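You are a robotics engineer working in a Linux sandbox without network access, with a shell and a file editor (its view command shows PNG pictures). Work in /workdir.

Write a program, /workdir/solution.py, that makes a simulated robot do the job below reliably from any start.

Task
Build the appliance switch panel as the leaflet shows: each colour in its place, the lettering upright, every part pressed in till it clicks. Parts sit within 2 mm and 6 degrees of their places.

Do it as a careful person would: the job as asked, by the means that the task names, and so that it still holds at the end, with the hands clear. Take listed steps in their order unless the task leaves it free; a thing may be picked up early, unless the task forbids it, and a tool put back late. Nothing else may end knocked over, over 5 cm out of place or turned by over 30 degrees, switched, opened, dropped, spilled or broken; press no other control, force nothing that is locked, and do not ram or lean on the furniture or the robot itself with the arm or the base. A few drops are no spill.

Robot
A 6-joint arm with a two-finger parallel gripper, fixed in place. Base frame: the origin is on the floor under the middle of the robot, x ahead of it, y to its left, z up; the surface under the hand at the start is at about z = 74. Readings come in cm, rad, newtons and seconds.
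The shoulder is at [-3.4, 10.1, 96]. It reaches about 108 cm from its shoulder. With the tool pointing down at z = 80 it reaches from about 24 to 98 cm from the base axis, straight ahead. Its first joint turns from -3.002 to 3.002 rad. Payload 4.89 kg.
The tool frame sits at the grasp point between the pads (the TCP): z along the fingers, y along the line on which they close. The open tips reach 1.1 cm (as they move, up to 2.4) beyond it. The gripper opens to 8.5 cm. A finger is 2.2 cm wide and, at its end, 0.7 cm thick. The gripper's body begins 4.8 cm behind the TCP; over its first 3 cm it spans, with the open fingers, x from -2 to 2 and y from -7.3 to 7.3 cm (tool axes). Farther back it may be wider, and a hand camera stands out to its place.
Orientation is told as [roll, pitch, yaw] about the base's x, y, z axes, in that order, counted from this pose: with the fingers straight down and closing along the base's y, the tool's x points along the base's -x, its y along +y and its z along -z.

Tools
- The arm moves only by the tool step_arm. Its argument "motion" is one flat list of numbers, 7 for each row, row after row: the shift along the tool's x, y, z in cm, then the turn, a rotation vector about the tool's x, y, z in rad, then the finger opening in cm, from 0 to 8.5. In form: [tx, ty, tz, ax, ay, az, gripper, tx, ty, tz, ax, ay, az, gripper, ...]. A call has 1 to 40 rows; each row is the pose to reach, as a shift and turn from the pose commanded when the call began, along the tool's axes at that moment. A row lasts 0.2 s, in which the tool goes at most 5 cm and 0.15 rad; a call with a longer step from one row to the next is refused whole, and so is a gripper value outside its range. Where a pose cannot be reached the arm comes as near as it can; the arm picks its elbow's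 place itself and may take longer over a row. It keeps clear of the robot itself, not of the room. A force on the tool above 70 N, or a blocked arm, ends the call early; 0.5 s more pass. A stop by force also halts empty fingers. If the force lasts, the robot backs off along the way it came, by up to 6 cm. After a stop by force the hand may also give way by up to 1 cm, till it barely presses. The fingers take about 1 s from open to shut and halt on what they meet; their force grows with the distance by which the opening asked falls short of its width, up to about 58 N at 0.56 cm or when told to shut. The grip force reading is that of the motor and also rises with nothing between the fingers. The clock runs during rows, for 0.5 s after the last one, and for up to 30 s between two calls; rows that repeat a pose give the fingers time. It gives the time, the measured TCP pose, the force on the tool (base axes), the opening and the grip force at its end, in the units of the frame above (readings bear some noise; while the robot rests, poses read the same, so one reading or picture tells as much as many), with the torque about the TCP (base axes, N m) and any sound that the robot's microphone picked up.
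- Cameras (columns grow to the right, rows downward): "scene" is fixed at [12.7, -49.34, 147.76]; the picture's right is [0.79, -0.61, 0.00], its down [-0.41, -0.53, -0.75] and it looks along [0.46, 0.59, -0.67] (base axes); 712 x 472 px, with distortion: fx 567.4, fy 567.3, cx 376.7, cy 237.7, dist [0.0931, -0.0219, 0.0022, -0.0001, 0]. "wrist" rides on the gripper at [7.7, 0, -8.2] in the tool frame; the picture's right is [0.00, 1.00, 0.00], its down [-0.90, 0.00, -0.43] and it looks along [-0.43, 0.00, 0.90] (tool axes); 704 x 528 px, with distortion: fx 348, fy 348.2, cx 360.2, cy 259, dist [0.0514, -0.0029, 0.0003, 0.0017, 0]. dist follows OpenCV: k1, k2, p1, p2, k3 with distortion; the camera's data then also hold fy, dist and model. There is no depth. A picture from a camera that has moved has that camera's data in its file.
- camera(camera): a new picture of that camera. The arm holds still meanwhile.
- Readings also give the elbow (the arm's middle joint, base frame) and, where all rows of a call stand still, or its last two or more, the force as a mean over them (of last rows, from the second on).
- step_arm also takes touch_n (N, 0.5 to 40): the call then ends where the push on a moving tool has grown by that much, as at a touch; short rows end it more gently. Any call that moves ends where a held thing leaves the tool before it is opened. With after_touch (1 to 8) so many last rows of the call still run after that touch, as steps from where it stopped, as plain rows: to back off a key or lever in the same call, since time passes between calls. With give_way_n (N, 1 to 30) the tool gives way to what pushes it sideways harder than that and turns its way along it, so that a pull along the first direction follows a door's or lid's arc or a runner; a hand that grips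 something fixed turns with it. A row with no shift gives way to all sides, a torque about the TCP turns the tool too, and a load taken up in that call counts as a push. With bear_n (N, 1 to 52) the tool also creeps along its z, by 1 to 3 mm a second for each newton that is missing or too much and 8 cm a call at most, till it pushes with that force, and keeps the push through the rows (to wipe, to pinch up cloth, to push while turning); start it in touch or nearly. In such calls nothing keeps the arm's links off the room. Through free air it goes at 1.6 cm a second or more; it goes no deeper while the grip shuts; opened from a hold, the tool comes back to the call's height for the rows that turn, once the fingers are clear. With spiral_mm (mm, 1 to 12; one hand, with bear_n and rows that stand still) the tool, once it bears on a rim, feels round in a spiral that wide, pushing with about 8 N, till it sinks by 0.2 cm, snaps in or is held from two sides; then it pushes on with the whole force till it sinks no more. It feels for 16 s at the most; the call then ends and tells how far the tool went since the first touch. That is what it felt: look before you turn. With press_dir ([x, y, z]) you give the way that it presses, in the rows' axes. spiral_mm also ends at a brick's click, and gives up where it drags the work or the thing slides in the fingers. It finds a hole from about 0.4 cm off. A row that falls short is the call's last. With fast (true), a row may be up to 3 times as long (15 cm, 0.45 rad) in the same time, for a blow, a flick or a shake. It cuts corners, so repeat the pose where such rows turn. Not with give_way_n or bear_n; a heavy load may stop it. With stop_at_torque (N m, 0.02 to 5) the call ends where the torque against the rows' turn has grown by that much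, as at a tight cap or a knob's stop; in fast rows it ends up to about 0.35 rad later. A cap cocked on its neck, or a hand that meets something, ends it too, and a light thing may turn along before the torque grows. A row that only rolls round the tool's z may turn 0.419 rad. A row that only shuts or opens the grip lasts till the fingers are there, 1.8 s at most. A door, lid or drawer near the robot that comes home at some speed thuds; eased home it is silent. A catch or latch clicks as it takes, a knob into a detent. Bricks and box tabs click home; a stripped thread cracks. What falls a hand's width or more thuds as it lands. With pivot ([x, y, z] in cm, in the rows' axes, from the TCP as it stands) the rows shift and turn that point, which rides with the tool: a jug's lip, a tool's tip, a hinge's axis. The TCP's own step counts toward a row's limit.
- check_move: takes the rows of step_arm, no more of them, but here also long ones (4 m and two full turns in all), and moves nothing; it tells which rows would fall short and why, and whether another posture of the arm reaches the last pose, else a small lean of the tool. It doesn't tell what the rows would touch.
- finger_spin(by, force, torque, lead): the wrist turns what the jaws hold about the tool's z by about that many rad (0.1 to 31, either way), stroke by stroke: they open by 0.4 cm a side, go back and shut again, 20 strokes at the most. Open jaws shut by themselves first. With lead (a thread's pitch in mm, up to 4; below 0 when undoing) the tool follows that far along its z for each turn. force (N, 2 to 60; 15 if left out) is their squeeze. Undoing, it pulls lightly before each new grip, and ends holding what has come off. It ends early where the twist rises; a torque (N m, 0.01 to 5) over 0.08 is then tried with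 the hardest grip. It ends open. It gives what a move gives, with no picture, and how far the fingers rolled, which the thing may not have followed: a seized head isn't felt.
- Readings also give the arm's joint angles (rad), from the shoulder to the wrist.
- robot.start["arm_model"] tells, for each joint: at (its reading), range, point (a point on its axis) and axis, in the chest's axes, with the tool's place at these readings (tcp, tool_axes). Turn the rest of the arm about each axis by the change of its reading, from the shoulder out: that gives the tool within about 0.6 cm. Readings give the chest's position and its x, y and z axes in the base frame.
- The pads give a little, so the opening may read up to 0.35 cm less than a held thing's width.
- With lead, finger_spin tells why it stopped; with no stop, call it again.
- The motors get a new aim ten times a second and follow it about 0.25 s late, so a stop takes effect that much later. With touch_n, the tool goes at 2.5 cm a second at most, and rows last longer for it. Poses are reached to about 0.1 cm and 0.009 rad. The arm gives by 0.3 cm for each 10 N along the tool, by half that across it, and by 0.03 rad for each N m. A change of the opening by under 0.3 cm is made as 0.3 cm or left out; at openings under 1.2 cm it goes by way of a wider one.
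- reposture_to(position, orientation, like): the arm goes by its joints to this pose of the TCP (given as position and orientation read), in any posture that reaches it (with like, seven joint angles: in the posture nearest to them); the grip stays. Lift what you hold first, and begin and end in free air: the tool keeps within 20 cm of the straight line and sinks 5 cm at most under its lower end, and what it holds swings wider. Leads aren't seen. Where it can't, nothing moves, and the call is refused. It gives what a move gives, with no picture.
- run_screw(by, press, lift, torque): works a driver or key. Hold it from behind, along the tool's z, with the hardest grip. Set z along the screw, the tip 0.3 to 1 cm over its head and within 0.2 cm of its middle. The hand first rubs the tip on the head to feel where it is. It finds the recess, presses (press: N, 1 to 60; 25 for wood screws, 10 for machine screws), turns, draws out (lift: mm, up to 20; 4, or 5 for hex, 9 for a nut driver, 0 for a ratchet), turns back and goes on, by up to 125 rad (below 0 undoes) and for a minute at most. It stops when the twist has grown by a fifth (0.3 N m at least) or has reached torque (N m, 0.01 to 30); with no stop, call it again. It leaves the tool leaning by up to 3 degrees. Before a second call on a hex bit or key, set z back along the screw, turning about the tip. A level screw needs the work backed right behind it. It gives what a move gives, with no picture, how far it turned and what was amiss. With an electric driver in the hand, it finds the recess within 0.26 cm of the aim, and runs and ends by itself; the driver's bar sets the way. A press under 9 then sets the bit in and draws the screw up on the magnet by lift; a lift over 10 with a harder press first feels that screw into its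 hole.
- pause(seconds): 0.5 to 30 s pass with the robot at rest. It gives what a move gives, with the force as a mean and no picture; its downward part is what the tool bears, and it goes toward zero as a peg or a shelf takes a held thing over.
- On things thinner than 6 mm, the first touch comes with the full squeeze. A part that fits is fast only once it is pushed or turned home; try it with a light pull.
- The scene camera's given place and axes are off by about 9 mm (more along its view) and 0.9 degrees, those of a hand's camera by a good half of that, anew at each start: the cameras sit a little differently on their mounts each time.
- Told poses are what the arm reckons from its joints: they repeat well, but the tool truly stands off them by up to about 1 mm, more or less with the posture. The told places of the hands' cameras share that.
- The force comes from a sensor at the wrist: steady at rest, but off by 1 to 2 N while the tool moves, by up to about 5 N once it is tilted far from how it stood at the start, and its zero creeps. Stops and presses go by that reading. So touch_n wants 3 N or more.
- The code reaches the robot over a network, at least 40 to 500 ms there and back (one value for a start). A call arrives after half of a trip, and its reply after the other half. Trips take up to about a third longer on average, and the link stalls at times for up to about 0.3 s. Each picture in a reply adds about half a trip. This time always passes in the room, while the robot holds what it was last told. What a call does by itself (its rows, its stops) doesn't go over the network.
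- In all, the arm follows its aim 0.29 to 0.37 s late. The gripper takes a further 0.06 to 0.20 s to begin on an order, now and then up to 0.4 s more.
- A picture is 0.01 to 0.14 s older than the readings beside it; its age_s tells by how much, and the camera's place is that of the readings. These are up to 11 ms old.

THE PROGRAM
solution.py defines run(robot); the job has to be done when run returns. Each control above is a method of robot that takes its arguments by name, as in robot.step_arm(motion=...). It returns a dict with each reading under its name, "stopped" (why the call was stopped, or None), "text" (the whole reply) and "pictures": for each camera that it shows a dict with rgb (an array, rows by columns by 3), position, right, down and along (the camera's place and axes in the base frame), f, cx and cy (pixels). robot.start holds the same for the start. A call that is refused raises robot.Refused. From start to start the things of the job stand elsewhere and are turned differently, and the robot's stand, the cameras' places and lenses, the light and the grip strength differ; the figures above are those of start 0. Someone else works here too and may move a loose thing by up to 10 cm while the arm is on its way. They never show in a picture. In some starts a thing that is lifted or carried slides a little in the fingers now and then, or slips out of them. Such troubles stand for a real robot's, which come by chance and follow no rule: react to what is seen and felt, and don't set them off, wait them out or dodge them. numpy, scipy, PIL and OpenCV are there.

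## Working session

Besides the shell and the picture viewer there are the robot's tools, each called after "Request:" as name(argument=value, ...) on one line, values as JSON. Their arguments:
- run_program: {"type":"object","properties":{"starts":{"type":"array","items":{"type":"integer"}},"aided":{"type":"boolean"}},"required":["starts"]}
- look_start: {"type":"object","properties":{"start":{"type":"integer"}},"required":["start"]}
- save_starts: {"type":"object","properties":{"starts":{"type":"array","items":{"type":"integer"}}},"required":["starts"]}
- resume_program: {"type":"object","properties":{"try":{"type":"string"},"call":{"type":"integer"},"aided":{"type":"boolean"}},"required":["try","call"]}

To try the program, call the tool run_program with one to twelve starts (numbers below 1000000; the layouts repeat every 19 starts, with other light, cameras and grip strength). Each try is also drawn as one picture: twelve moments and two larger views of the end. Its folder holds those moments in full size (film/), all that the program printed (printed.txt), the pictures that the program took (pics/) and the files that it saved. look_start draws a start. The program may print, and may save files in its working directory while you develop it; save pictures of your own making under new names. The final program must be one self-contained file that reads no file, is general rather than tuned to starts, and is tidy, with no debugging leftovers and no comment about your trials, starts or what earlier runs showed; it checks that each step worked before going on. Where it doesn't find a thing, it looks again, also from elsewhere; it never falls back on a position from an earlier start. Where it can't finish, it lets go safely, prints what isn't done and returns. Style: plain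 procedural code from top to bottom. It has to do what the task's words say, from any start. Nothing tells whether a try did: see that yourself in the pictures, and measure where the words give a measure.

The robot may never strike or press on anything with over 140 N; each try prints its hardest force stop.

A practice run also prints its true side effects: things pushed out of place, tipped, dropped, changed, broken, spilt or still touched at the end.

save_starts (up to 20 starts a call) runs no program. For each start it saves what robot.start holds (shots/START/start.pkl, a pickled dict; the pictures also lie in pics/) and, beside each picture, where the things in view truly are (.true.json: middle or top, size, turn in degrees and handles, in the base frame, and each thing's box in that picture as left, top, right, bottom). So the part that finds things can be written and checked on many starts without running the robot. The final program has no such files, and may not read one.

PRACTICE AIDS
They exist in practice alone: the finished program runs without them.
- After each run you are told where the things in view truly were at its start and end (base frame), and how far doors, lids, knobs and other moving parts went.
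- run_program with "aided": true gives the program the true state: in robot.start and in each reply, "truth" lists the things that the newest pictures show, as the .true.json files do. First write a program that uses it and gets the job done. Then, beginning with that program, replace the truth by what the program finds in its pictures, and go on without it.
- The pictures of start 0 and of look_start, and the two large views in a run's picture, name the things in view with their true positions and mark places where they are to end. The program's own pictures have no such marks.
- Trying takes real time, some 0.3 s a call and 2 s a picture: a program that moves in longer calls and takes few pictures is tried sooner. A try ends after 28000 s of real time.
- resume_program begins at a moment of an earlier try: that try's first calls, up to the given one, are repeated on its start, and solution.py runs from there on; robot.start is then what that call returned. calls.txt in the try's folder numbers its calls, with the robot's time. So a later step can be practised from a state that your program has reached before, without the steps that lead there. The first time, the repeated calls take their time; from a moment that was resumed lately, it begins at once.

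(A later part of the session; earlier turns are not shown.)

Request:
run_program(starts=[1,2,3,4,5,6,7,8,9,10,11,12], aided=true)

```text
start 1: the program ran to its end; ended at 1334 s after 654 calls; force stops 0; side effects: none; picture: runs/020_start1/film.png
truly, at the start (base frame, cm): cable grommet middle [69.8, 29.7, 75.0], turned 85.0 degrees; cable grommet middle [84.8, 24.8, 75.0], turned 105.0 degrees; earth terminal block middle [89.5, 24.6, 74.7], turned -55.0 degrees; neutral terminal block middle [58.1, 26.4, 74.7], turned 125.0 degrees; grid frame middle [71.5, 46.0, 75.6], turned -90.0 degrees; oven switch module middle [62.3, -13.1, 75.2], turned -106.0 degrees; hob switch module middle [72.8, -16.4, 75.2], turned -90.0 degrees; fridge switch module middle [60.1, 0.4, 75.2], turned 32.0 degrees; dishwasher switch module middle [87.1, 16.7, 75.2], turned -21.0 degrees; dimmer module middle [53.8, 11.5, 75.2], turned 72.0 degrees; fan module middle [52.8, -21.3, 75.2], turned 72.0 degrees; microwave switch module middle [75.1, -26.8, 75.2], turned -164.0 degrees; fuse module middle [81.9, 32.2, 75.2], turned 0.0 degrees; cover plate middle [88.5, -7.0, 75.6], turned -90.0 degrees; fuse carrier middle [56.7, 21.4, 74.9], turned -42.0 degrees; control knob middle [74.8, 33.8, 74.7], turned -154.0 degrees
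truly, at the end (base frame, cm): oven switch module middle [75.6, 19.8, 79.3], turned -90.0 degrees; hob switch module middle [75.6, 17.3, 79.3], turned -90.0 degrees; fridge switch module middle [75.6, 14.7, 79.3], turned -90.0 degrees; dishwasher switch module middle [75.6, 12.2, 79.3], turned -90.0 degrees; dimmer module middle [69.4, 19.8, 79.6], turned -90.0 degrees; fan module middle [69.4, 17.3, 79.6], turned -90.0 degrees; microwave switch module middle [69.4, 14.7, 79.3], turned -90.0 degrees; fuse module middle [69.4, 12.2, 79.1], turned -90.0 degrees; cover plate middle [72.5, 16.0, 80.1], turned -90.0 degrees; fuse carrier middle [69.4, 12.2, 80.6], turned 90.0 degrees; control knob middle [69.4, 19.8, 81.5], turned -125.0 degrees; control knob middle [69.4, 17.3, 81.5], turned -95.0 degrees

start 2: the program ran to its end; ended at 658 s after 306 calls; force stops 1, the hardest at 358 N; side effects: none; picture: runs/020_start2/film.png
truly, at the start (base frame, cm): cable grommet middle [57.9, 27.5, 75.0], turned 39.0 degrees; cable grommet middle [42.0, 4.3, 75.0], turned 37.0 degrees; earth terminal block middle [71.0, 23.8, 74.7], turned 134.0 degrees; neutral terminal block middle [74.0, 36.5, 74.7], turned -31.0 degrees; grid frame middle [56.5, 41.0, 75.6], turned -90.0 degrees; oven switch module middle [52.4, -10.1, 75.2], turned -9.0 degrees; hob switch module middle [41.3, -3.6, 75.2], turned 11.0 degrees; fridge switch module middle [75.6, -25.4, 75.2], turned 1.0 degrees; dishwasher switch module middle [73.1, 12.2, 75.2], turned -37.0 degrees; dimmer module middle [47.3, -27.3, 75.2], turned -119.0 degrees; fan module middle [72.4, 1.2, 75.2], turned 125.0 degrees; microwave switch module middle [61.5, -14.9, 75.2], turned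 167.0 degrees; fuse module middle [39.3, 11.7, 75.2], turned 19.0 degrees; cover plate middle [73.5, -12.0, 75.6], turned -90.0 degrees; fuse carrier middle [70.9, 40.8, 74.9], turned -65.0 degrees; control knob middle [70.9, 56.6, 74.7], turned 72.0 degrees
truly, at the end (base frame, cm): cable grommet middle [40.5, -16.2, 75.3], turned 85.0 degrees; cable grommet middle [55.5, 13.4, 75.7], turned 120.0 degrees; earth terminal block middle [60.5, 13.8, 76.2], turned 90.0 degrees; neutral terminal block middle [60.5, 8.2, 76.3], turned -90.0 degrees; grid frame middle [56.5, 41.0, 75.6], turned -90.0 degrees; oven switch module middle [52.4, -10.1, 75.2], turned -9.0 degrees; hob switch module middle [41.3, -3.6, 75.2], turned 11.0 degrees; fridge switch module middle [75.6, -25.4, 75.2], turned 1.0 degrees; dishwasher switch module middle [73.1, 12.2, 75.2], turned -37.0 degrees; dimmer module middle [47.3, -27.3, 75.2], turned -119.0 degrees; fan module middle [72.4, 1.2, 75.2], turned 125.0 degrees; microwave switch module middle [61.5, -14.9, 75.2], turned 167.0 degrees; fuse module middle [39.3, 11.7, 75.2], turned 19.0 degrees; cover plate middle [73.5, -12.0, 75.6], turned -90.0 degrees; fuse carrier middle [70.9, 40.8, 74.9], turned -65.0 degrees; control knob middle [70.9, 56.6, 74.7], turned 72.0 degrees
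Stopped at the neutral block: the fingers cannot get at it. Not fitted: neutral block, frame, oven, hob, fridge, dishwasher, dimmer, fan, microwave, fuse, cover, knob, knob, carrier.

start 3: the program ran to its end; ended at 1607 s after 760 calls; force stops 0; side effects: none; picture: runs/020_start3/film.png
truly, at the start (base frame, cm): cable grommet middle [61.3, 34.1, 75.0], turned 126.0 degrees; cable grommet middle [87.0, 1.0, 75.0], turned -41.0 degrees; earth terminal block middle [64.8, 27.0, 74.7], turned 66.0 degrees; neutral terminal block middle [87.5, 49.7, 74.7], turned 163.0 degrees; grid frame middle [71.5, 41.0, 75.6], turned -90.0 degrees; oven switch module middle [65.3, -25.2, 75.2], turned 160.0 degrees; hob switch module middle [83.9, -28.3, 75.2], turned -16.0 degrees; fridge switch module middle [66.2, -3.9, 75.2], turned 15.0 degrees; dishwasher switch module middle [52.8, 18.3, 75.2], turned -131.0 degrees; dimmer module middle [74.7, -28.4, 75.2], turned 172.0 degrees; fan module middle [54.1, -5.5, 75.2], turned 71.0 degrees; microwave switch module middle [51.1, -17.9, 75.2], turned -98.0 degrees; fuse module middle [84.9, 14.4, 75.2], turned -102.0 degrees; cover plate middle [88.5, -12.0, 75.6], turned -90.0 degrees; fuse carrier middle [84.9, 5.9, 74.9], turned -71.0 degrees; control knob middle [86.3, 27.1, 74.7], turned 118.0 degrees
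truly, at the end (base frame, cm): oven switch module middle [75.6, 14.8, 79.3], turned -90.0 degrees; hob switch module middle [75.6, 12.3, 79.3], turned -89.0 degrees; fridge switch module middle [75.6, 9.7, 79.3], turned -90.0 degrees; dishwasher switch module middle [75.6, 7.2, 79.3], turned -90.0 degrees; dimmer module middle [69.4, 14.8, 79.6], turned 90.0 degrees; fan module middle [69.4, 12.3, 79.6], turned -90.0 degrees; microwave switch module middle [69.4, 9.7, 79.3], turned -90.0 degrees; fuse module middle [69.4, 7.2, 79.1], turned -90.0 degrees; cover plate middle [72.5, 11.0, 80.1], turned -90.0 degrees; fuse carrier middle [69.4, 7.2, 80.6], turned -90.0 degrees; control knob middle [69.4, 14.8, 81.5], turned -141.0 degrees; control knob middle [69.4, 12.3, 81.5], turned -36.0 degrees

start 4: the program ran to its end; ended at 1267 s after 617 calls; force stops 0; side effects: none; picture: runs/020_start4/film.png
truly, at the start (base frame, cm): cable grommet middle [79.0, 35.0, 75.0], turned -30.0 degrees; cable grommet middle [71.1, 29.2, 75.0], turned -144.0 degrees; earth terminal block middle [75.7, 54.0, 74.7], turned 126.0 degrees; neutral terminal block middle [63.4, 28.3, 74.7], turned 126.0 degrees; grid frame middle [66.5, 41.0, 75.6], turned -90.0 degrees; oven switch module middle [82.0, 8.0, 75.2], turned -151.0 degrees; hob switch module middle [43.4, -26.6, 75.2], turned 124.0 degrees; fridge switch module middle [46.6, -0.6, 75.2], turned 23.0 degrees; dishwasher switch module middle [61.4, -3.3, 75.2], turned 0.0 degrees; dimmer module middle [71.6, -34.5, 75.2], turned 168.0 degrees; fan module middle [52.0, -17.5, 75.2], turned -32.0 degrees; microwave switch module middle [67.8, -6.3, 75.2], turned 20.0 degrees; fuse module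 middle [62.3, -18.4, 75.2], turned -107.0 degrees; cover plate middle [83.5, -12.0, 75.6], turned -90.0 degrees; fuse carrier middle [77.1, 28.0, 74.9], turned -8.0 degrees; control knob middle [49.5, 10.3, 74.7], turned -101.0 degrees
truly, at the end (base frame, cm): cable grommet middle [82.8, 23.7, 75.0], turned 42.0 degrees; oven switch module middle [70.6, 14.8, 79.3], turned -90.0 degrees; hob switch module middle [70.6, 12.3, 79.3], turned -90.0 degrees; fridge switch module middle [70.6, 9.7, 79.3], turned -90.0 degrees; dishwasher switch module middle [70.6, 7.2, 79.3], turned -90.0 degrees; dimmer module middle [64.4, 14.8, 79.6], turned 90.0 degrees; fan module middle [64.4, 12.3, 79.6], turned -90.0 degrees; microwave switch module middle [64.4, 9.7, 79.3], turned -90.0 degrees; fuse module middle [64.4, 7.2, 79.1], turned -90.0 degrees; cover plate middle [67.5, 11.0, 80.1], turned -90.0 degrees; fuse carrier middle [64.4, 7.2, 80.6], turned -90.0 degrees; control knob middle [64.4, 12.3, 81.5], turned -92.0 degrees; control knob middle [64.4, 14.8, 81.5], turned -145.0 degrees

start 5: the program ran to its end; ended at 3119 s after 1017 calls; force stops 0; side effects: none; picture: runs/020_start5/film.png
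truly, at the start (base frame, cm): cable grommet middle [86.0, 39.1, 75.0], turned -94.0 degrees; cable grommet middle [45.8, 1.6, 75.0], turned -81.0 degrees; earth terminal block middle [55.1, 7.8, 74.7], turned -63.0 degrees; neutral terminal block middle [93.3, 36.4, 74.7], turned 4.0 degrees; grid frame middle [66.5, 31.0, 75.6], turned -90.0 degrees; oven switch module middle [81.9, -36.7, 75.2], turned -62.0 degrees; hob switch module middle [63.3, -17.9, 75.2], turned 25.0 degrees; fridge switch module middle [71.6, -27.9, 75.2], turned -49.0 degrees; dishwasher switch module middle [43.5, -24.3, 75.2], turned 48.0 degrees; dimmer module middle [63.9, -39.8, 75.2], turned 7.0 degrees; fan module middle [73.5, -42.1, 75.2], turned 119.0 degrees; microwave switch module middle [57.9, -32.5, 75.2], turned -11.0 degrees; fuse module middle [55.4, -17.1, 75.2], turned -75.0 degrees; cover plate middle [83.5, -22.0, 75.6], turned -90.0 degrees; fuse carrier middle [70.2, 20.0, 74.9], turned -69.0 degrees; control knob middle [78.0, 19.1, 74.7], turned -15.0 degrees
truly, at the end (base frame, cm): cable grommet middle [65.5, -1.4, 75.7], turned -37.0 degrees; cable grommet middle [65.5, 3.4, 75.7], turned -164.0 degrees; earth terminal block middle [62.1, 0.5, 76.2], turned 111.0 degrees; neutral terminal block middle [70.5, -1.8, 76.2], turned 90.0 degrees; grid frame middle [67.3, 21.5, 75.2], turned -95.0 degrees; oven switch module middle [81.9, -36.7, 75.2], turned -62.0 degrees; hob switch module middle [63.3, -17.9, 75.2], turned 25.0 degrees; fridge switch module middle [71.6, -27.9, 75.2], turned -49.0 degrees; dishwasher switch module middle [43.5, -24.3, 75.2], turned 48.0 degrees; dimmer module middle [63.9, -39.8, 75.2], turned 7.0 degrees; fan module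 middle [73.5, -42.1, 75.2], turned 119.0 degrees; microwave switch module middle [57.9, -32.5, 75.2], turned -11.0 degrees; fuse module middle [55.4, -17.1, 75.2], turned -75.0 degrees; cover plate middle [83.5, -22.0, 75.6], turned -90.0 degrees; fuse carrier middle [70.9, 19.7, 74.8], turned -20.0 degrees; control knob middle [79.7, 16.0, 74.7], turned -20.0 degrees
Stopped at the frame: it could not be set upright. Not fitted: frame, oven, hob, fridge, dishwasher, dimmer, fan, microwave, fuse, cover, knob, knob, carrier.

start 6: the program ran to its end; ended at 1413 s after 724 calls; force stops 0; side effects: none; picture: runs/020_start6/film.png
truly, at the start (base frame, cm): cable grommet middle [46.3, 37.4, 75.0], turned 156.0 degrees; cable grommet middle [65.0, 25.8, 75.0], turned 123.0 degrees; earth terminal block middle [69.8, 5.7, 74.7], turned 17.0 degrees; neutral terminal block middle [59.9, 23.5, 74.7], turned 134.0 degrees; grid frame middle [56.5, 36.0, 75.6], turned -90.0 degrees; oven switch module middle [45.5, 0.0, 75.2], turned 3.0 degrees; hob switch module middle [36.1, 10.9, 75.2], turned 169.0 degrees; fridge switch module middle [52.7, -37.6, 75.2], turned 75.0 degrees; dishwasher switch module middle [66.3, -29.3, 75.2], turned 80.0 degrees; dimmer module middle [55.4, -18.4, 75.2], turned -11.0 degrees; fan module middle [73.5, -30.6, 75.2], turned 138.0 degrees; microwave switch module middle [35.9, -6.2, 75.2], turned 139.0 degrees; fuse module middle [46.6, -9.1, 75.2], turned 18.0 degrees; cover plate middle [73.5, -17.0, 75.6], turned -90.0 degrees; fuse carrier middle [42.8, 17.4, 74.9], turned 96.0 degrees; control knob middle [72.0, 30.3, 74.7], turned -19.0 degrees
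truly, at the end (base frame, cm): cable grommet middle [55.5, 3.6, 75.7], turned -135.0 degrees; cable grommet middle [55.5, 8.4, 75.7], turned 71.0 degrees; grid frame middle [57.5, 6.0, 79.1], turned -90.0 degrees; oven switch module middle [60.6, 9.8, 79.3], turned -90.0 degrees; hob switch module middle [60.6, 7.3, 79.3], turned -90.0 degrees; fridge switch module middle [60.6, 4.7, 79.3], turned -90.0 degrees; dishwasher switch module middle [60.6, 2.2, 79.3], turned -90.0 degrees; dimmer module middle [54.4, 9.8, 79.6], turned -90.0 degrees; fan module middle [54.6, 4.8, 80.1], turned 177.0 degrees; microwave switch module middle [42.5, -24.1, 75.7], turned -90.0 degrees; fuse module middle [46.6, -9.1, 75.2], turned 18.0 degrees; cover plate middle [73.5, -17.0, 75.6], turned -90.0 degrees; fuse carrier middle [42.8, 17.4, 74.9], turned 97.0 degrees; control knob middle [72.0, 30.3, 74.7], turned -19.0 degrees; control knob middle [61.1, 48.8, 74.7], turned 130.0 degrees
Stopped at the microwave: it does not go into its seat. Not fitted: microwave, fuse, cover, knob, knob, carrier.

start 7: the program ran to its end; ended at 385 s after 170 calls; force stops 0; side effects: none; picture: runs/020_start7/film.png
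truly, at the start (base frame, cm): cable grommet middle [87.5, 33.2, 75.0], turned 7.0 degrees; cable grommet middle [87.2, 1.4, 75.0], turned 159.0 degrees; earth terminal block middle [86.5, 10.3, 74.7], turned 9.0 degrees; neutral terminal block middle [87.2, 37.3, 74.7], turned 14.0 degrees; grid frame middle [71.5, 36.0, 75.6], turned -90.0 degrees; oven switch module middle [92.9, -32.9, 75.2], turned 128.0 degrees; hob switch module middle [53.1, 7.2, 75.2], turned 23.0 degrees; fridge switch module middle [62.5, -32.7, 75.2], turned -124.0 degrees; dishwasher switch module middle [50.5, -23.0, 75.2], turned 145.0 degrees; dimmer module middle [70.8, -22.5, 75.2], turned -7.0 degrees; fan module middle [55.7, -11.0, 75.2], turned -143.0 degrees; microwave switch module middle [63.9, -8.8, 75.2], turned -127.0 degrees; fuse module middle [82.4, -32.6, 75.2], turned 7.0 degrees; cover plate middle [88.5, -17.0, 75.6], turned -90.0 degrees; fuse carrier middle [72.9, 22.6, 74.9], turned -4.0 degrees; control knob middle [55.8, 19.4, 74.7], turned 28.0 degrees
truly, at the end (base frame, cm): cable grommet middle [87.5, 33.2, 75.0], turned 7.0 degrees; cable grommet middle [47.5, 28.4, 75.0], turned -90.0 degrees; earth terminal block middle [86.5, 10.3, 74.7], turned 9.0 degrees; neutral terminal block middle [87.2, 37.3, 74.7], turned 14.0 degrees; grid frame middle [71.5, 36.0, 75.6], turned -90.0 degrees; oven switch module middle [92.9, -32.9, 75.2], turned 128.0 degrees; hob switch module middle [53.1, 7.2, 75.2], turned 23.0 degrees; fridge switch module middle [62.5, -32.7, 75.2], turned -124.0 degrees; dishwasher switch module middle [50.5, -23.0, 75.2], turned 145.0 degrees; dimmer module middle [70.8, -22.5, 75.2], turned -7.0 degrees; fan module middle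 [55.7, -11.0, 75.2], turned -143.0 degrees; microwave switch module middle [63.9, -8.8, 75.2], turned -127.0 degrees; fuse module middle [82.4, -32.6, 75.2], turned 7.0 degrees; cover plate middle [88.5, -17.0, 75.6], turned -90.0 degrees; fuse carrier middle [72.9, 22.6, 74.9], turned -4.0 degrees; control knob middle [55.8, 19.4, 74.7], turned 28.0 degrees
Stopped at the grommet: the fingers did not close on it. Not fitted: grommet, earth block, neutral block, frame, oven, hob, fridge, dishwasher, dimmer, fan, microwave, fuse, cover, knob, knob, carrier.

start 8: the program ran to its end; ended at 2029 s after 848 calls; force stops 0; side effects: none; picture: runs/020_start8/film.png
truly, at the start (base frame, cm): cable grommet middle [44.8, -3.7, 75.0], turned -37.0 degrees; cable grommet middle [62.6, 44.7, 75.0], turned 138.0 degrees; earth terminal block middle [74.6, 3.2, 74.7], turned 154.0 degrees; neutral terminal block middle [76.4, 35.2, 74.7], turned -154.0 degrees; grid frame middle [61.5, 31.0, 75.6], turned -90.0 degrees; oven switch module middle [43.6, -40.1, 75.2], turned 168.0 degrees; hob switch module middle [77.8, -1.9, 75.2], turned 179.0 degrees; fridge switch module middle [41.6, -16.0, 75.2], turned 31.0 degrees; dishwasher switch module middle [80.0, -8.7, 75.2], turned 59.0 degrees; dimmer module middle [71.9, -36.9, 75.2], turned -102.0 degrees; fan module middle [66.3, -23.2, 75.2], turned -179.0 degrees; microwave switch module middle [48.3, -12.5, 75.2], turned 21.0 degrees; fuse module middle [59.0, -15.7, 75.2], turned 25.0 degrees; cover plate middle [78.5, -22.0, 75.6], turned -90.0 degrees; fuse carrier middle [38.4, 19.8, 74.9], turned -28.0 degrees; control knob middle [75.8, 8.6, 74.7], turned -113.0 degrees
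truly, at the end (base frame, cm): oven switch module middle [65.6, 4.9, 79.3], turned -90.0 degrees; hob switch module middle [65.6, 2.3, 79.3], turned -90.0 degrees; fridge switch module middle [65.6, -0.2, 79.3], turned -90.0 degrees; dishwasher switch module middle [65.7, -2.8, 79.3], turned -90.0 degrees; dimmer module middle [59.4, 4.8, 79.6], turned 90.0 degrees; fan module middle [59.4, 2.3, 79.6], turned -90.0 degrees; microwave switch module middle [59.4, -0.3, 79.3], turned -90.0 degrees; fuse module middle [59.5, -2.8, 79.1], turned 90.0 degrees; cover plate middle [62.5, 1.0, 80.1], turned -89.0 degrees; fuse carrier middle [59.5, -2.8, 80.6], turned -89.0 degrees; control knob middle [59.4, 2.3, 81.5], turned 103.0 degrees; control knob middle [59.4, 4.8, 81.5], turned 124.0 degrees

start 9: the program ran to its end; ended at 1615 s after 723 calls; force stops 0; side effects: none; picture: runs/020_start9/film.png
truly, at the start (base frame, cm): cable grommet middle [78.5, 42.9, 75.0], turned -50.0 degrees; cable grommet middle [71.7, 27.6, 75.0], turned 91.0 degrees; earth terminal block middle [59.4, 18.8, 74.7], turned 178.0 degrees; neutral terminal block middle [75.2, 51.0, 74.7], turned -46.0 degrees; grid frame middle [61.5, 36.0, 75.6], turned -90.0 degrees; oven switch module middle [55.2, -23.8, 75.2], turned 66.0 degrees; hob switch module middle [35.0, -14.4, 75.2], turned 28.0 degrees; fridge switch module middle [57.9, -38.6, 75.2], turned 64.0 degrees; dishwasher switch module middle [46.3, -1.9, 75.2], turned 77.0 degrees; dimmer module middle [50.3, -9.3, 75.2], turned 11.0 degrees; fan module middle [62.8, -28.4, 75.2], turned 69.0 degrees; microwave switch module middle [38.2, -33.9, 75.2], turned 166.0 degrees; fuse module middle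 [74.2, -31.0, 75.2], turned -165.0 degrees; cover plate middle [78.5, -17.0, 75.6], turned -90.0 degrees; fuse carrier middle [73.5, 23.0, 74.9], turned 170.0 degrees; control knob middle [63.6, 51.3, 74.7], turned -168.0 degrees
truly, at the end (base frame, cm): cable grommet middle [44.4, -21.2, 75.0], turned -164.0 degrees; grid frame middle [62.5, 6.0, 79.1], turned -90.0 degrees; oven switch module middle [65.6, 9.8, 79.3], turned -90.0 degrees; hob switch module middle [65.6, 7.3, 79.3], turned -90.0 degrees; fridge switch module middle [65.6, 4.7, 79.3], turned -90.0 degrees; dishwasher switch module middle [65.6, 2.2, 79.3], turned -90.0 degrees; dimmer module middle [59.4, 9.8, 79.6], turned -90.0 degrees; fan module middle [59.4, 7.3, 79.6], turned -90.0 degrees; microwave switch module middle [59.4, 4.7, 79.3], turned -89.0 degrees; fuse module middle [59.4, 2.2, 79.1], turned -90.0 degrees; cover plate middle [62.5, 6.0, 80.1], turned -90.0 degrees; fuse carrier middle [59.4, 2.2, 80.7], turned 90.0 degrees; control knob middle [59.4, 7.3, 81.5], turned -119.0 degrees; control knob middle [59.4, 9.8, 81.5], turned -63.0 degrees

start 10: the program crashed; ended at 205 s after 101 calls; force stops 0; side effects: none; picture: runs/020_start10/film.png
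truly, at the start (base frame, cm): cable grommet middle [87.6, 2.9, 75.0], turned -158.0 degrees; cable grommet middle [56.5, 5.7, 75.0], turned -134.0 degrees; earth terminal block middle [69.9, -19.4, 74.7], turned 102.0 degrees; neutral terminal block middle [77.2, 10.1, 74.7], turned 109.0 degrees; grid frame middle [71.5, 26.0, 75.6], turned -90.0 degrees; oven switch module middle [62.5, -20.6, 75.2], turned -139.0 degrees; hob switch module middle [76.7, -22.0, 75.2], turned -87.0 degrees; fridge switch module middle [56.8, -14.1, 75.2], turned -74.0 degrees; dishwasher switch module middle [57.1, -7.2, 75.2], turned 13.0 degrees; dimmer module middle [61.0, -44.1, 75.2], turned 178.0 degrees; fan module middle [89.1, -5.7, 75.2], turned 26.0 degrees; microwave switch module middle [76.9, -29.0, 75.2], turned -41.0 degrees; fuse module middle [63.7, -50.3, 75.2], turned 48.0 degrees; cover plate middle [88.5, -27.0, 75.6], turned -90.0 degrees; fuse carrier middle [81.9, 19.5, 74.9], turned -39.0 degrees; control knob middle [64.6, 8.6, 74.7], turned 162.0 degrees
truly, at the end (base frame, cm): cable grommet middle [77.5, -0.3, 76.7], turned -99.0 degrees; cable grommet middle [70.5, -1.6, 75.7], turned -40.0 degrees; earth terminal block middle [69.9, -19.4, 74.7], turned 102.0 degrees; neutral terminal block middle [77.2, 10.1, 74.7], turned 109.0 degrees; grid frame middle [71.5, 26.0, 75.6], turned -90.0 degrees; oven switch module middle [62.5, -20.6, 75.2], turned -139.0 degrees; hob switch module middle [76.7, -22.0, 75.2], turned -87.0 degrees; fridge switch module middle [56.8, -14.1, 75.2], turned -74.0 degrees; dishwasher switch module middle [57.1, -7.2, 75.2], turned 13.0 degrees; dimmer module middle [61.0, -44.1, 75.2], turned 178.0 degrees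; fan module middle [89.1, -5.7, 75.2], turned 26.0 degrees; microwave switch module middle [76.9, -29.0, 75.2], turned -41.0 degrees; fuse module middle [63.7, -50.3, 75.2], turned 48.0 degrees; cover plate middle [88.5, -27.0, 75.6], turned -90.0 degrees; fuse carrier middle [81.9, 19.5, 74.9], turned -39.0 degrees; control knob middle [64.6, 8.6, 74.7], turned 162.0 degrees
Traceback (most recent call last):
  File "solution.py", line 1683, in <lambda>
    globals()[name] = lambda *a, **k: f(old, *a, **k)
                                      ~^^^^^^^^^^^^^^
  File "solution.py", line 1763, in _
    try: f(R())
         ~^^^^^
  File "solution.py", line 1662, in run
    fit_part(*steps[0])
    ~~~~~~~~^^^^^^^^^^^
  File "solution.py", line 1683, in <lambda>
    globals()[name] = lambda *a, **k: f(old, *a, **k)
                                      ~^^^^^^^^^^^^^^
  File "solution.py", line 1802, in _
    try: f(name, home)
         ~^^^^^^^^^^^^
  File "solution.py", line 1683, in <lambda>
    globals()[name] = lambda *a, **k: f(old, *a, **k)
                                      ~^^^^^^^^^^^^^^
  File "solution.py", line 1753, in _
    _p('STEP', name); return f(name, home)
                             ~^^^^^^^^^^^^
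  File "solution.py", line 1622, in fit_part
    fetch(name, home)
    ~~~~~^^^^^^^^^^^^
  File "solution.py", line 1464, in fetch
    part = locate(name)
  File "solution.py", line 1683, in <lambda>
    globals()[name] = lambda *a, **k: f(old, *a, **k)
                                      ~^^^^^^^^^^^^^^
  File "solution.py", line 1720, in _
    n = _N['pic']; t = f(name); tr = _true(name, place(t), _N.get('truth')); tl = np.arccos(np.clip(t['pose'][2, 2], -1, 1)) / DEG
                       ~^^^^^^
  File "solution.py", line 1250, in locate
    part = find_astray(name, odd_spots(views, name)[:4 - len(last_seen)] + last_seen)
                             ~~~~~~~~~^^^^^^^^^^^^^
  File "solution.py", line 1159, in odd_spots
    for view in views:
                ^^^^^
TypeError: 'NoneType' object is not iterable

start 11: the program ran to its end; ended at 1739 s after 774 calls; force stops 1, the hardest at 178 N; side effects: none; picture: runs/020_start11/film.png
truly, at the start (base frame, cm): cable grommet middle [62.8, 27.0, 75.0], turned -132.0 degrees; cable grommet middle [81.0, 46.3, 75.0], turned 29.0 degrees; earth terminal block middle [83.3, 15.2, 74.7], turned 147.0 degrees; neutral terminal block middle [78.5, 28.8, 74.7], turned 124.0 degrees; grid frame middle [66.5, 41.0, 75.6], turned -90.0 degrees; oven switch module middle [51.4, -6.2, 75.2], turned -114.0 degrees; hob switch module middle [59.5, -2.9, 75.2], turned -78.0 degrees; fridge switch module middle [70.5, -8.9, 75.2], turned -121.0 degrees; dishwasher switch module middle [58.9, -31.3, 75.2], turned 130.0 degrees; dimmer module middle [68.8, -24.2, 75.2], turned 102.0 degrees; fan module middle [40.3, -11.8, 75.2], turned -71.0 degrees; microwave switch module middle [48.6, 7.0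, 75.2], turned -64.0 degrees; fuse module middle [62.1, -22.4, 75.2], turned 40.0 degrees; cover plate middle [83.5, -12.0, 75.6], turned -90.0 degrees; fuse carrier middle [84.4, 9.0, 74.9], turned 101.0 degrees; control knob middle [85.6, 26.0, 74.7], turned 8.0 degrees
truly, at the end (base frame, cm): grid frame middle [67.5, 11.0, 79.1], turned -90.0 degrees; oven switch module middle [70.6, 14.8, 79.3], turned -90.0 degrees; hob switch module middle [70.6, 12.3, 79.3], turned -90.0 degrees; fridge switch module middle [70.6, 9.7, 79.3], turned -90.0 degrees; dishwasher switch module middle [70.6, 7.2, 79.3], turned -90.0 degrees; dimmer module middle [64.4, 14.8, 79.6], turned -90.0 degrees; fan module middle [64.4, 12.3, 79.6], turned -90.0 degrees; microwave switch module middle [64.4, 9.7, 79.3], turned -90.0 degrees; fuse module middle [64.4, 7.2, 79.1], turned -90.0 degrees; cover plate middle [72.6, 0.3, 78.6], turned -86.0 degrees; fuse carrier middle [82.5, 14.1, 74.9], turned 90.0 degrees; control knob middle [85.6, 26.0, 74.7], turned 8.0 degrees; control knob middle [82.2, 22.0, 74.7], turned 159.0 degrees
solution.py:344: RuntimeWarning: invalid value encountered in sqrt
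  return np.sqrt(33.06 - (opening / 2 - 0.55) ** 2) - 3.3
Stopped at the cover: the fingers cannot get at it. Not fitted: cover, knob, knob, carrier.

start 12: the program ran to its end; ended at 338 s after 164 calls; force stops 0; side effects: none; picture: runs/020_start12/film.png
truly, at the start (base frame, cm): cable grommet middle [81.2, 10.3, 75.0], turned -73.0 degrees; cable grommet middle [87.5, 10.1, 75.0], turned -7.0 degrees; earth terminal block middle [85.3, 49.2, 74.7], turned -111.0 degrees; neutral terminal block middle [62.8, 26.1, 74.7], turned -147.0 degrees; grid frame middle [66.5, 41.0, 75.6], turned -90.0 degrees; oven switch module middle [62.0, -7.5, 75.2], turned 90.0 degrees; hob switch module middle [64.2, -18.2, 75.2], turned 97.0 degrees; fridge switch module middle [84.3, -31.1, 75.2], turned 154.0 degrees; dishwasher switch module middle [52.6, 5.6, 75.2], turned 33.0 degrees; dimmer module middle [50.5, -9.1, 75.2], turned 138.0 degrees; fan module middle [66.2, -26.2, 75.2], turned 140.0 degrees; microwave switch module middle [86.3, 2.6, 75.2], turned -104.0 degrees; fuse module middle [70.1, -7.4, 75.2], turned 26.0 degrees; cover plate middle [83.5, -12.0, 75.6], turned -90.0 degrees; fuse carrier middle [76.4, 53.2, 74.9], turned -21.0 degrees; control knob middle [51.2, 15.1, 74.7], turned 132.0 degrees
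truly, at the end (base frame, cm): cable grommet middle [55.6, -27.8, 75.0], turned 60.0 degrees; cable grommet middle [87.5, 10.1, 75.0], turned -7.0 degrees; earth terminal block middle [85.3, 49.2, 74.7], turned -111.0 degrees; neutral terminal block middle [62.8, 26.1, 74.7], turned -147.0 degrees; grid frame middle [66.5, 41.0, 75.6], turned -90.0 degrees; oven switch module middle [62.0, -7.5, 75.2], turned 90.0 degrees; hob switch module middle [64.2, -18.2, 75.2], turned 97.0 degrees; fridge switch module middle [84.3, -31.1, 75.2], turned 154.0 degrees; dishwasher switch module middle [52.6, 5.6, 75.2], turned 33.0 degrees; dimmer module middle [50.5, -9.1, 75.2], turned 138.0 degrees; fan module middle [66.2, -26.2, 75.2], turned 140.0 degrees; microwave switch module middle [86.3, 2.6, 75.2], turned -104.0 degrees; fuse module middle [70.1, -7.4, 75.2], turned 26.0 degrees; cover plate middle [83.5, -12.0, 75.6], turned -90.0 degrees; fuse carrier middle [76.4, 53.2, 74.9], turned -21.0 degrees; control knob middle [51.2, 15.1, 74.7], turned 132.0 degrees
Stopped at the grommet: the fingers did not close on it. Not fitted: grommet, earth block, neutral block, frame, oven, hob, fridge, dishwasher, dimmer, fan, microwave, fuse, cover, knob, knob, carrier.
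```

```bash
cd /workdir; ls; ls runs 2>/dev/null | tail -30; wc -l src/*.py; cat dev/hook.py; cat dev/log.sh; cat dev/build.sh
```

```text
__pycache__
dev
pics
runs
shots
solution.py
src
start0
016_start32
016_start33
016_start34
016_start35
017_start32
018_start32
019_start20
019_start21
019_start22
019_start23
019_start24
019_start25
019_start26
019_start27
019_start28
019_start29
019_start30
019_start31
020_start1
020_start10
020_start11
020_start12
020_start2
020_start3
020_start4
020_start5
020_start6
020_start7
020_start8
020_start9
   81 src/a_math.py
  152 src/b_models.py
  106 src/c_arm.py
  232 src/d_camera.py
  309 src/e_find.py
   92 src/f_clear.py
  283 src/g_look.py
  222 src/h_handle.py
  193 src/i_seat.py
 1670 total


# ======== dev hook
import pickle as _pk, time as _tm, traceback as _tb
np.set_printoptions(precision=2, suppress=True, linewidth=200)
_N = {'pic': 0, 'calls': 0, 'dump': 0}
def _p(*a): print(f"[{state['reply'].get('time',0):.0f} p{_N['pic']}]", *a, file=open('log.txt', 'a'))
def _d(D): return np.r_[D[:3], D[3:] / DEG].round(2)
def _rel(T): return (T[:3, 3] - state['box'][:3, 3]).round(2) if 'box' in state else T[:3, 3]
def _wrap(name):
    def deco(f):
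        old = globals()[name]
        globals()[name] = lambda *a, **k: f(old, *a, **k)
    return deco
def _dump(tag, view, **more):
    _N['dump'] += 1
    v = {k: x for k, x in view.items() if k not in ('image', 'evidence', 'free')}
    v['rgb'] = cv2.imencode('.png', v['rgb'])[1]
    st = {k: x for k, x in state.items() if k not in ('robot', 'reply')}
    _pk.dump(dict(view=v, state=st, width=state['reply']['width'], **more), open(f"d{_N['pic']:03d}_{tag}.pkl", 'wb'))
@_wrap('take_view')
def _(f):
    _N['pic'] += 1; v = f(); _N['view'] = v
    if 'box' in state: _dump('view', v, truth=_N.get('truth'))
    return v
@_wrap('move')
def _(f, *a, **k):
    _N['calls'] += 1; r = f(*a, **k); R = state['reply']
    if R.get('heard') not in (None, 'snap') or (not r and 'as was asked' not in R['stopped']) or 'bear_n' in k: _p('    move', R.get('heard'), R['stopped'], 'F', R['wrist_force'], 'w', R['width'], _rel(state['tool']))
    h = state['held']; t = h and _true(h['name'], state['tool'][:3, 3], R.get('truth'))
    if t:
        rel = apply(inv(state['tool']), t['centre']); old = h.setdefault('_rel', rel); h['_n'] = h.get('_n', 0) + 1
        if norm(rel - old) > 0.22 and h['name'] not in ROUND and R['wrist_force'][2] < 6:
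            _p('    SLID', h['name'], rel - old, 'tilt', t['tilt'], 'call', h['_n'], 'at', _rel(state['tool']), 'w', R['width']); h['_rel'] = rel
    return r
def _true(name, c, truth):
    key = {'earth block': 'earth', 'neutral block': 'neutral', 'fuse': 'fuse module'}.get(name, name)
    return min((t for t in truth or [] if key in t['name']), key=lambda t: norm(t['centre'] - c), default=None)
@_wrap('as_seen')
def _(f, view, model, T):
    m = f(view, model, T); _N['look'] = (len(m['samples']), len(visible_edges(view, model, inv(view['eye']) @ T)[0])); return m
@_wrap('find_box')
def _(f):
    f(); _p('box', state['box'][:3, 3], _d(state['skew']))
@_wrap('survey')
def _(f):
    f(); _p('survey', [(t['name'], *_rel(t['pose'])[:2].round().astype(int).tolist()) for t in state['loose'] + state['fixed'] if 'home' not in t])
@_wrap('locate')
def _(f, name):
    n = _N['pic']; t = f(name); tr = _true(name, place(t), _N.get('truth')); tl = np.arccos(np.clip(t['pose'][2, 2], -1, 1)) / DEG
    bad = tr and (abs(tl - tr['tilt']) > 15 or norm(place(t) - tr['centre']) > 0.5) and f"WRONG {np.round(place(t) - tr['centre'], 1)} {tr['tilt']}"
    _p(' locate', name, _rel(t['pose']), 'tilt %.0f match %.2f sight %.2f' % (tl, t['match'], t['sight']), np.array(t.get('lights', [])), 'pics', _N['pic'] - n, bad or ''); return t
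@_wrap('pick')
def _(f, part, g):
    try: f(part, g)
    finally: _p(' pick', part['name'], (lean_and_yaw(g['tool']) / DEG).round(), 'w %.2f/%.2f open %.1f' % (state['reply']['width'], g['width'], g['opening']), 'rest' in g)
@_wrap('feel_down')
def _(f, T, **k):
    r = f(T, **k)
    if not r: _p('   touch', _d(difference(state['tool'], T)), 'F', state['reply']['wrist_force'])
    return r
@_wrap('find_held')
def _(f, view):
    e = state['held']['pose']; T, m = f(view); c = apply(view['tool'] @ T, middle(SHAPES[state['held']['name']])); tr = [t for t in [_true(state['held']['name'], c, _N.get('truth'))] if t]
    _p('  held', _d(difference(T, e)), 'match %.2f' % m, _N['look'], [(view['tool'][:3, :3].T @ (t['centre'] - c), t['yaw'], t['tilt']) for t in tr]); return T, m
@_wrap('line_up')
def _(f, home, panel):
    g = f(home, panel); _N['goal'] = g; P = g @ state['held']['pose']; _p('  panel', (_rel(P) - home).round(2), 'lean', (lean_and_yaw(g) / DEG).round(1)); return g
@_wrap('push')
def _(f, lowest, limit):
    m = globals()['move']; L = [(round(state['tool'][2, 3] - lowest, 2), state['reply']['wrist_force'])]
    def mm(*a, **k):
        r = m(*a, **k); L.append((round(state['tool'][2, 3] - lowest, 2), state['reply']['wrist_force'][2])); return r
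    globals()['move'] = mm; a = state['tool']
    try: f(lowest, limit)
    finally: globals()['move'] = m
    _p('  push', str(L).replace('np.float64', '').replace(' ', ''), 'click' if state['clicked'] else 'NOCLICK', _d(difference(state['tool'], _N.get('goal', a)))[:2], state['reply']['wrist_force'])
@_wrap('recover')
def _(f):
    _p(' RECOVER held', state['held'] and state['held']['name'], state['reply']['width'], _rel(state['tool'])); f()
@_wrap('fit_part')
def _(f, name, home):
    _p('STEP', name); return f(name, home)
def _init(self, *a): _p(' STUCK', *a, [x.name for x in _tb.extract_stack()[-9:-1] if x.name not in ('_', '<lambda>')])
Stuck.__init__ = _init
@_wrap('run')
def _(f, robot):
    t = _tm.time()
    class R:
        def __getattr__(self, k): return getattr(robot, k)
        def camera(self, **k):
            r = robot.camera(**k); _N['truth'] = r.get('truth'); return r
    try: f(R())
    finally: _p('END calls', _N['calls'], 'real', round(_tm.time() - t), 'cpu', round(_tm.process_time()), state['reply'].get('stops so far'))
@_wrap('search_freely')
def _(f, views, name, centre, span):
    r = f(views, name, centre, span); t = _true(name, place(r), _N.get('truth'))
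    _p('  FREE', name, 'at', (place(r) - state['box'][:3, 3]).round(1), 'tilt %.0f match %.2f' % (np.arccos(np.clip(r['pose'][2, 2], -1, 1)) / DEG, r['match']), t and ('err', np.round(place(r) - t['centre'], 2), t['tilt'])); return r
#!/bin/sh
# odd events of runs
for d in "$@"; do echo "== $d"; grep -E "CHAOS [a-z]|FREE|WRONG|GAVE|STUCK|left the|pop|Stopped at|END|Traceback|Error|pics ([4-9]|[1-9][0-9])" /workdir/runs/$d/log.txt | grep -v "STUCK None\|STUCK CHAOS" | sed 's/; the commanded pose.*one//; s/(\(\-\?[0-9.]*\))/\1/g; s/array//; s/  */ /g; s/\[.run., .fit_part., /[/; s/sight.*pics/pics/' | cut -c1-${W:-125}; done
#!/bin/sh
cd /workdir; if [ "$1" = final ]; then cat src/[a-z]_*.py > solution.py; else cat src/[a-z]_*.py dev/hook.py > solution.py; fi; python -m py_compile solution.py && wc -l solution.py
```

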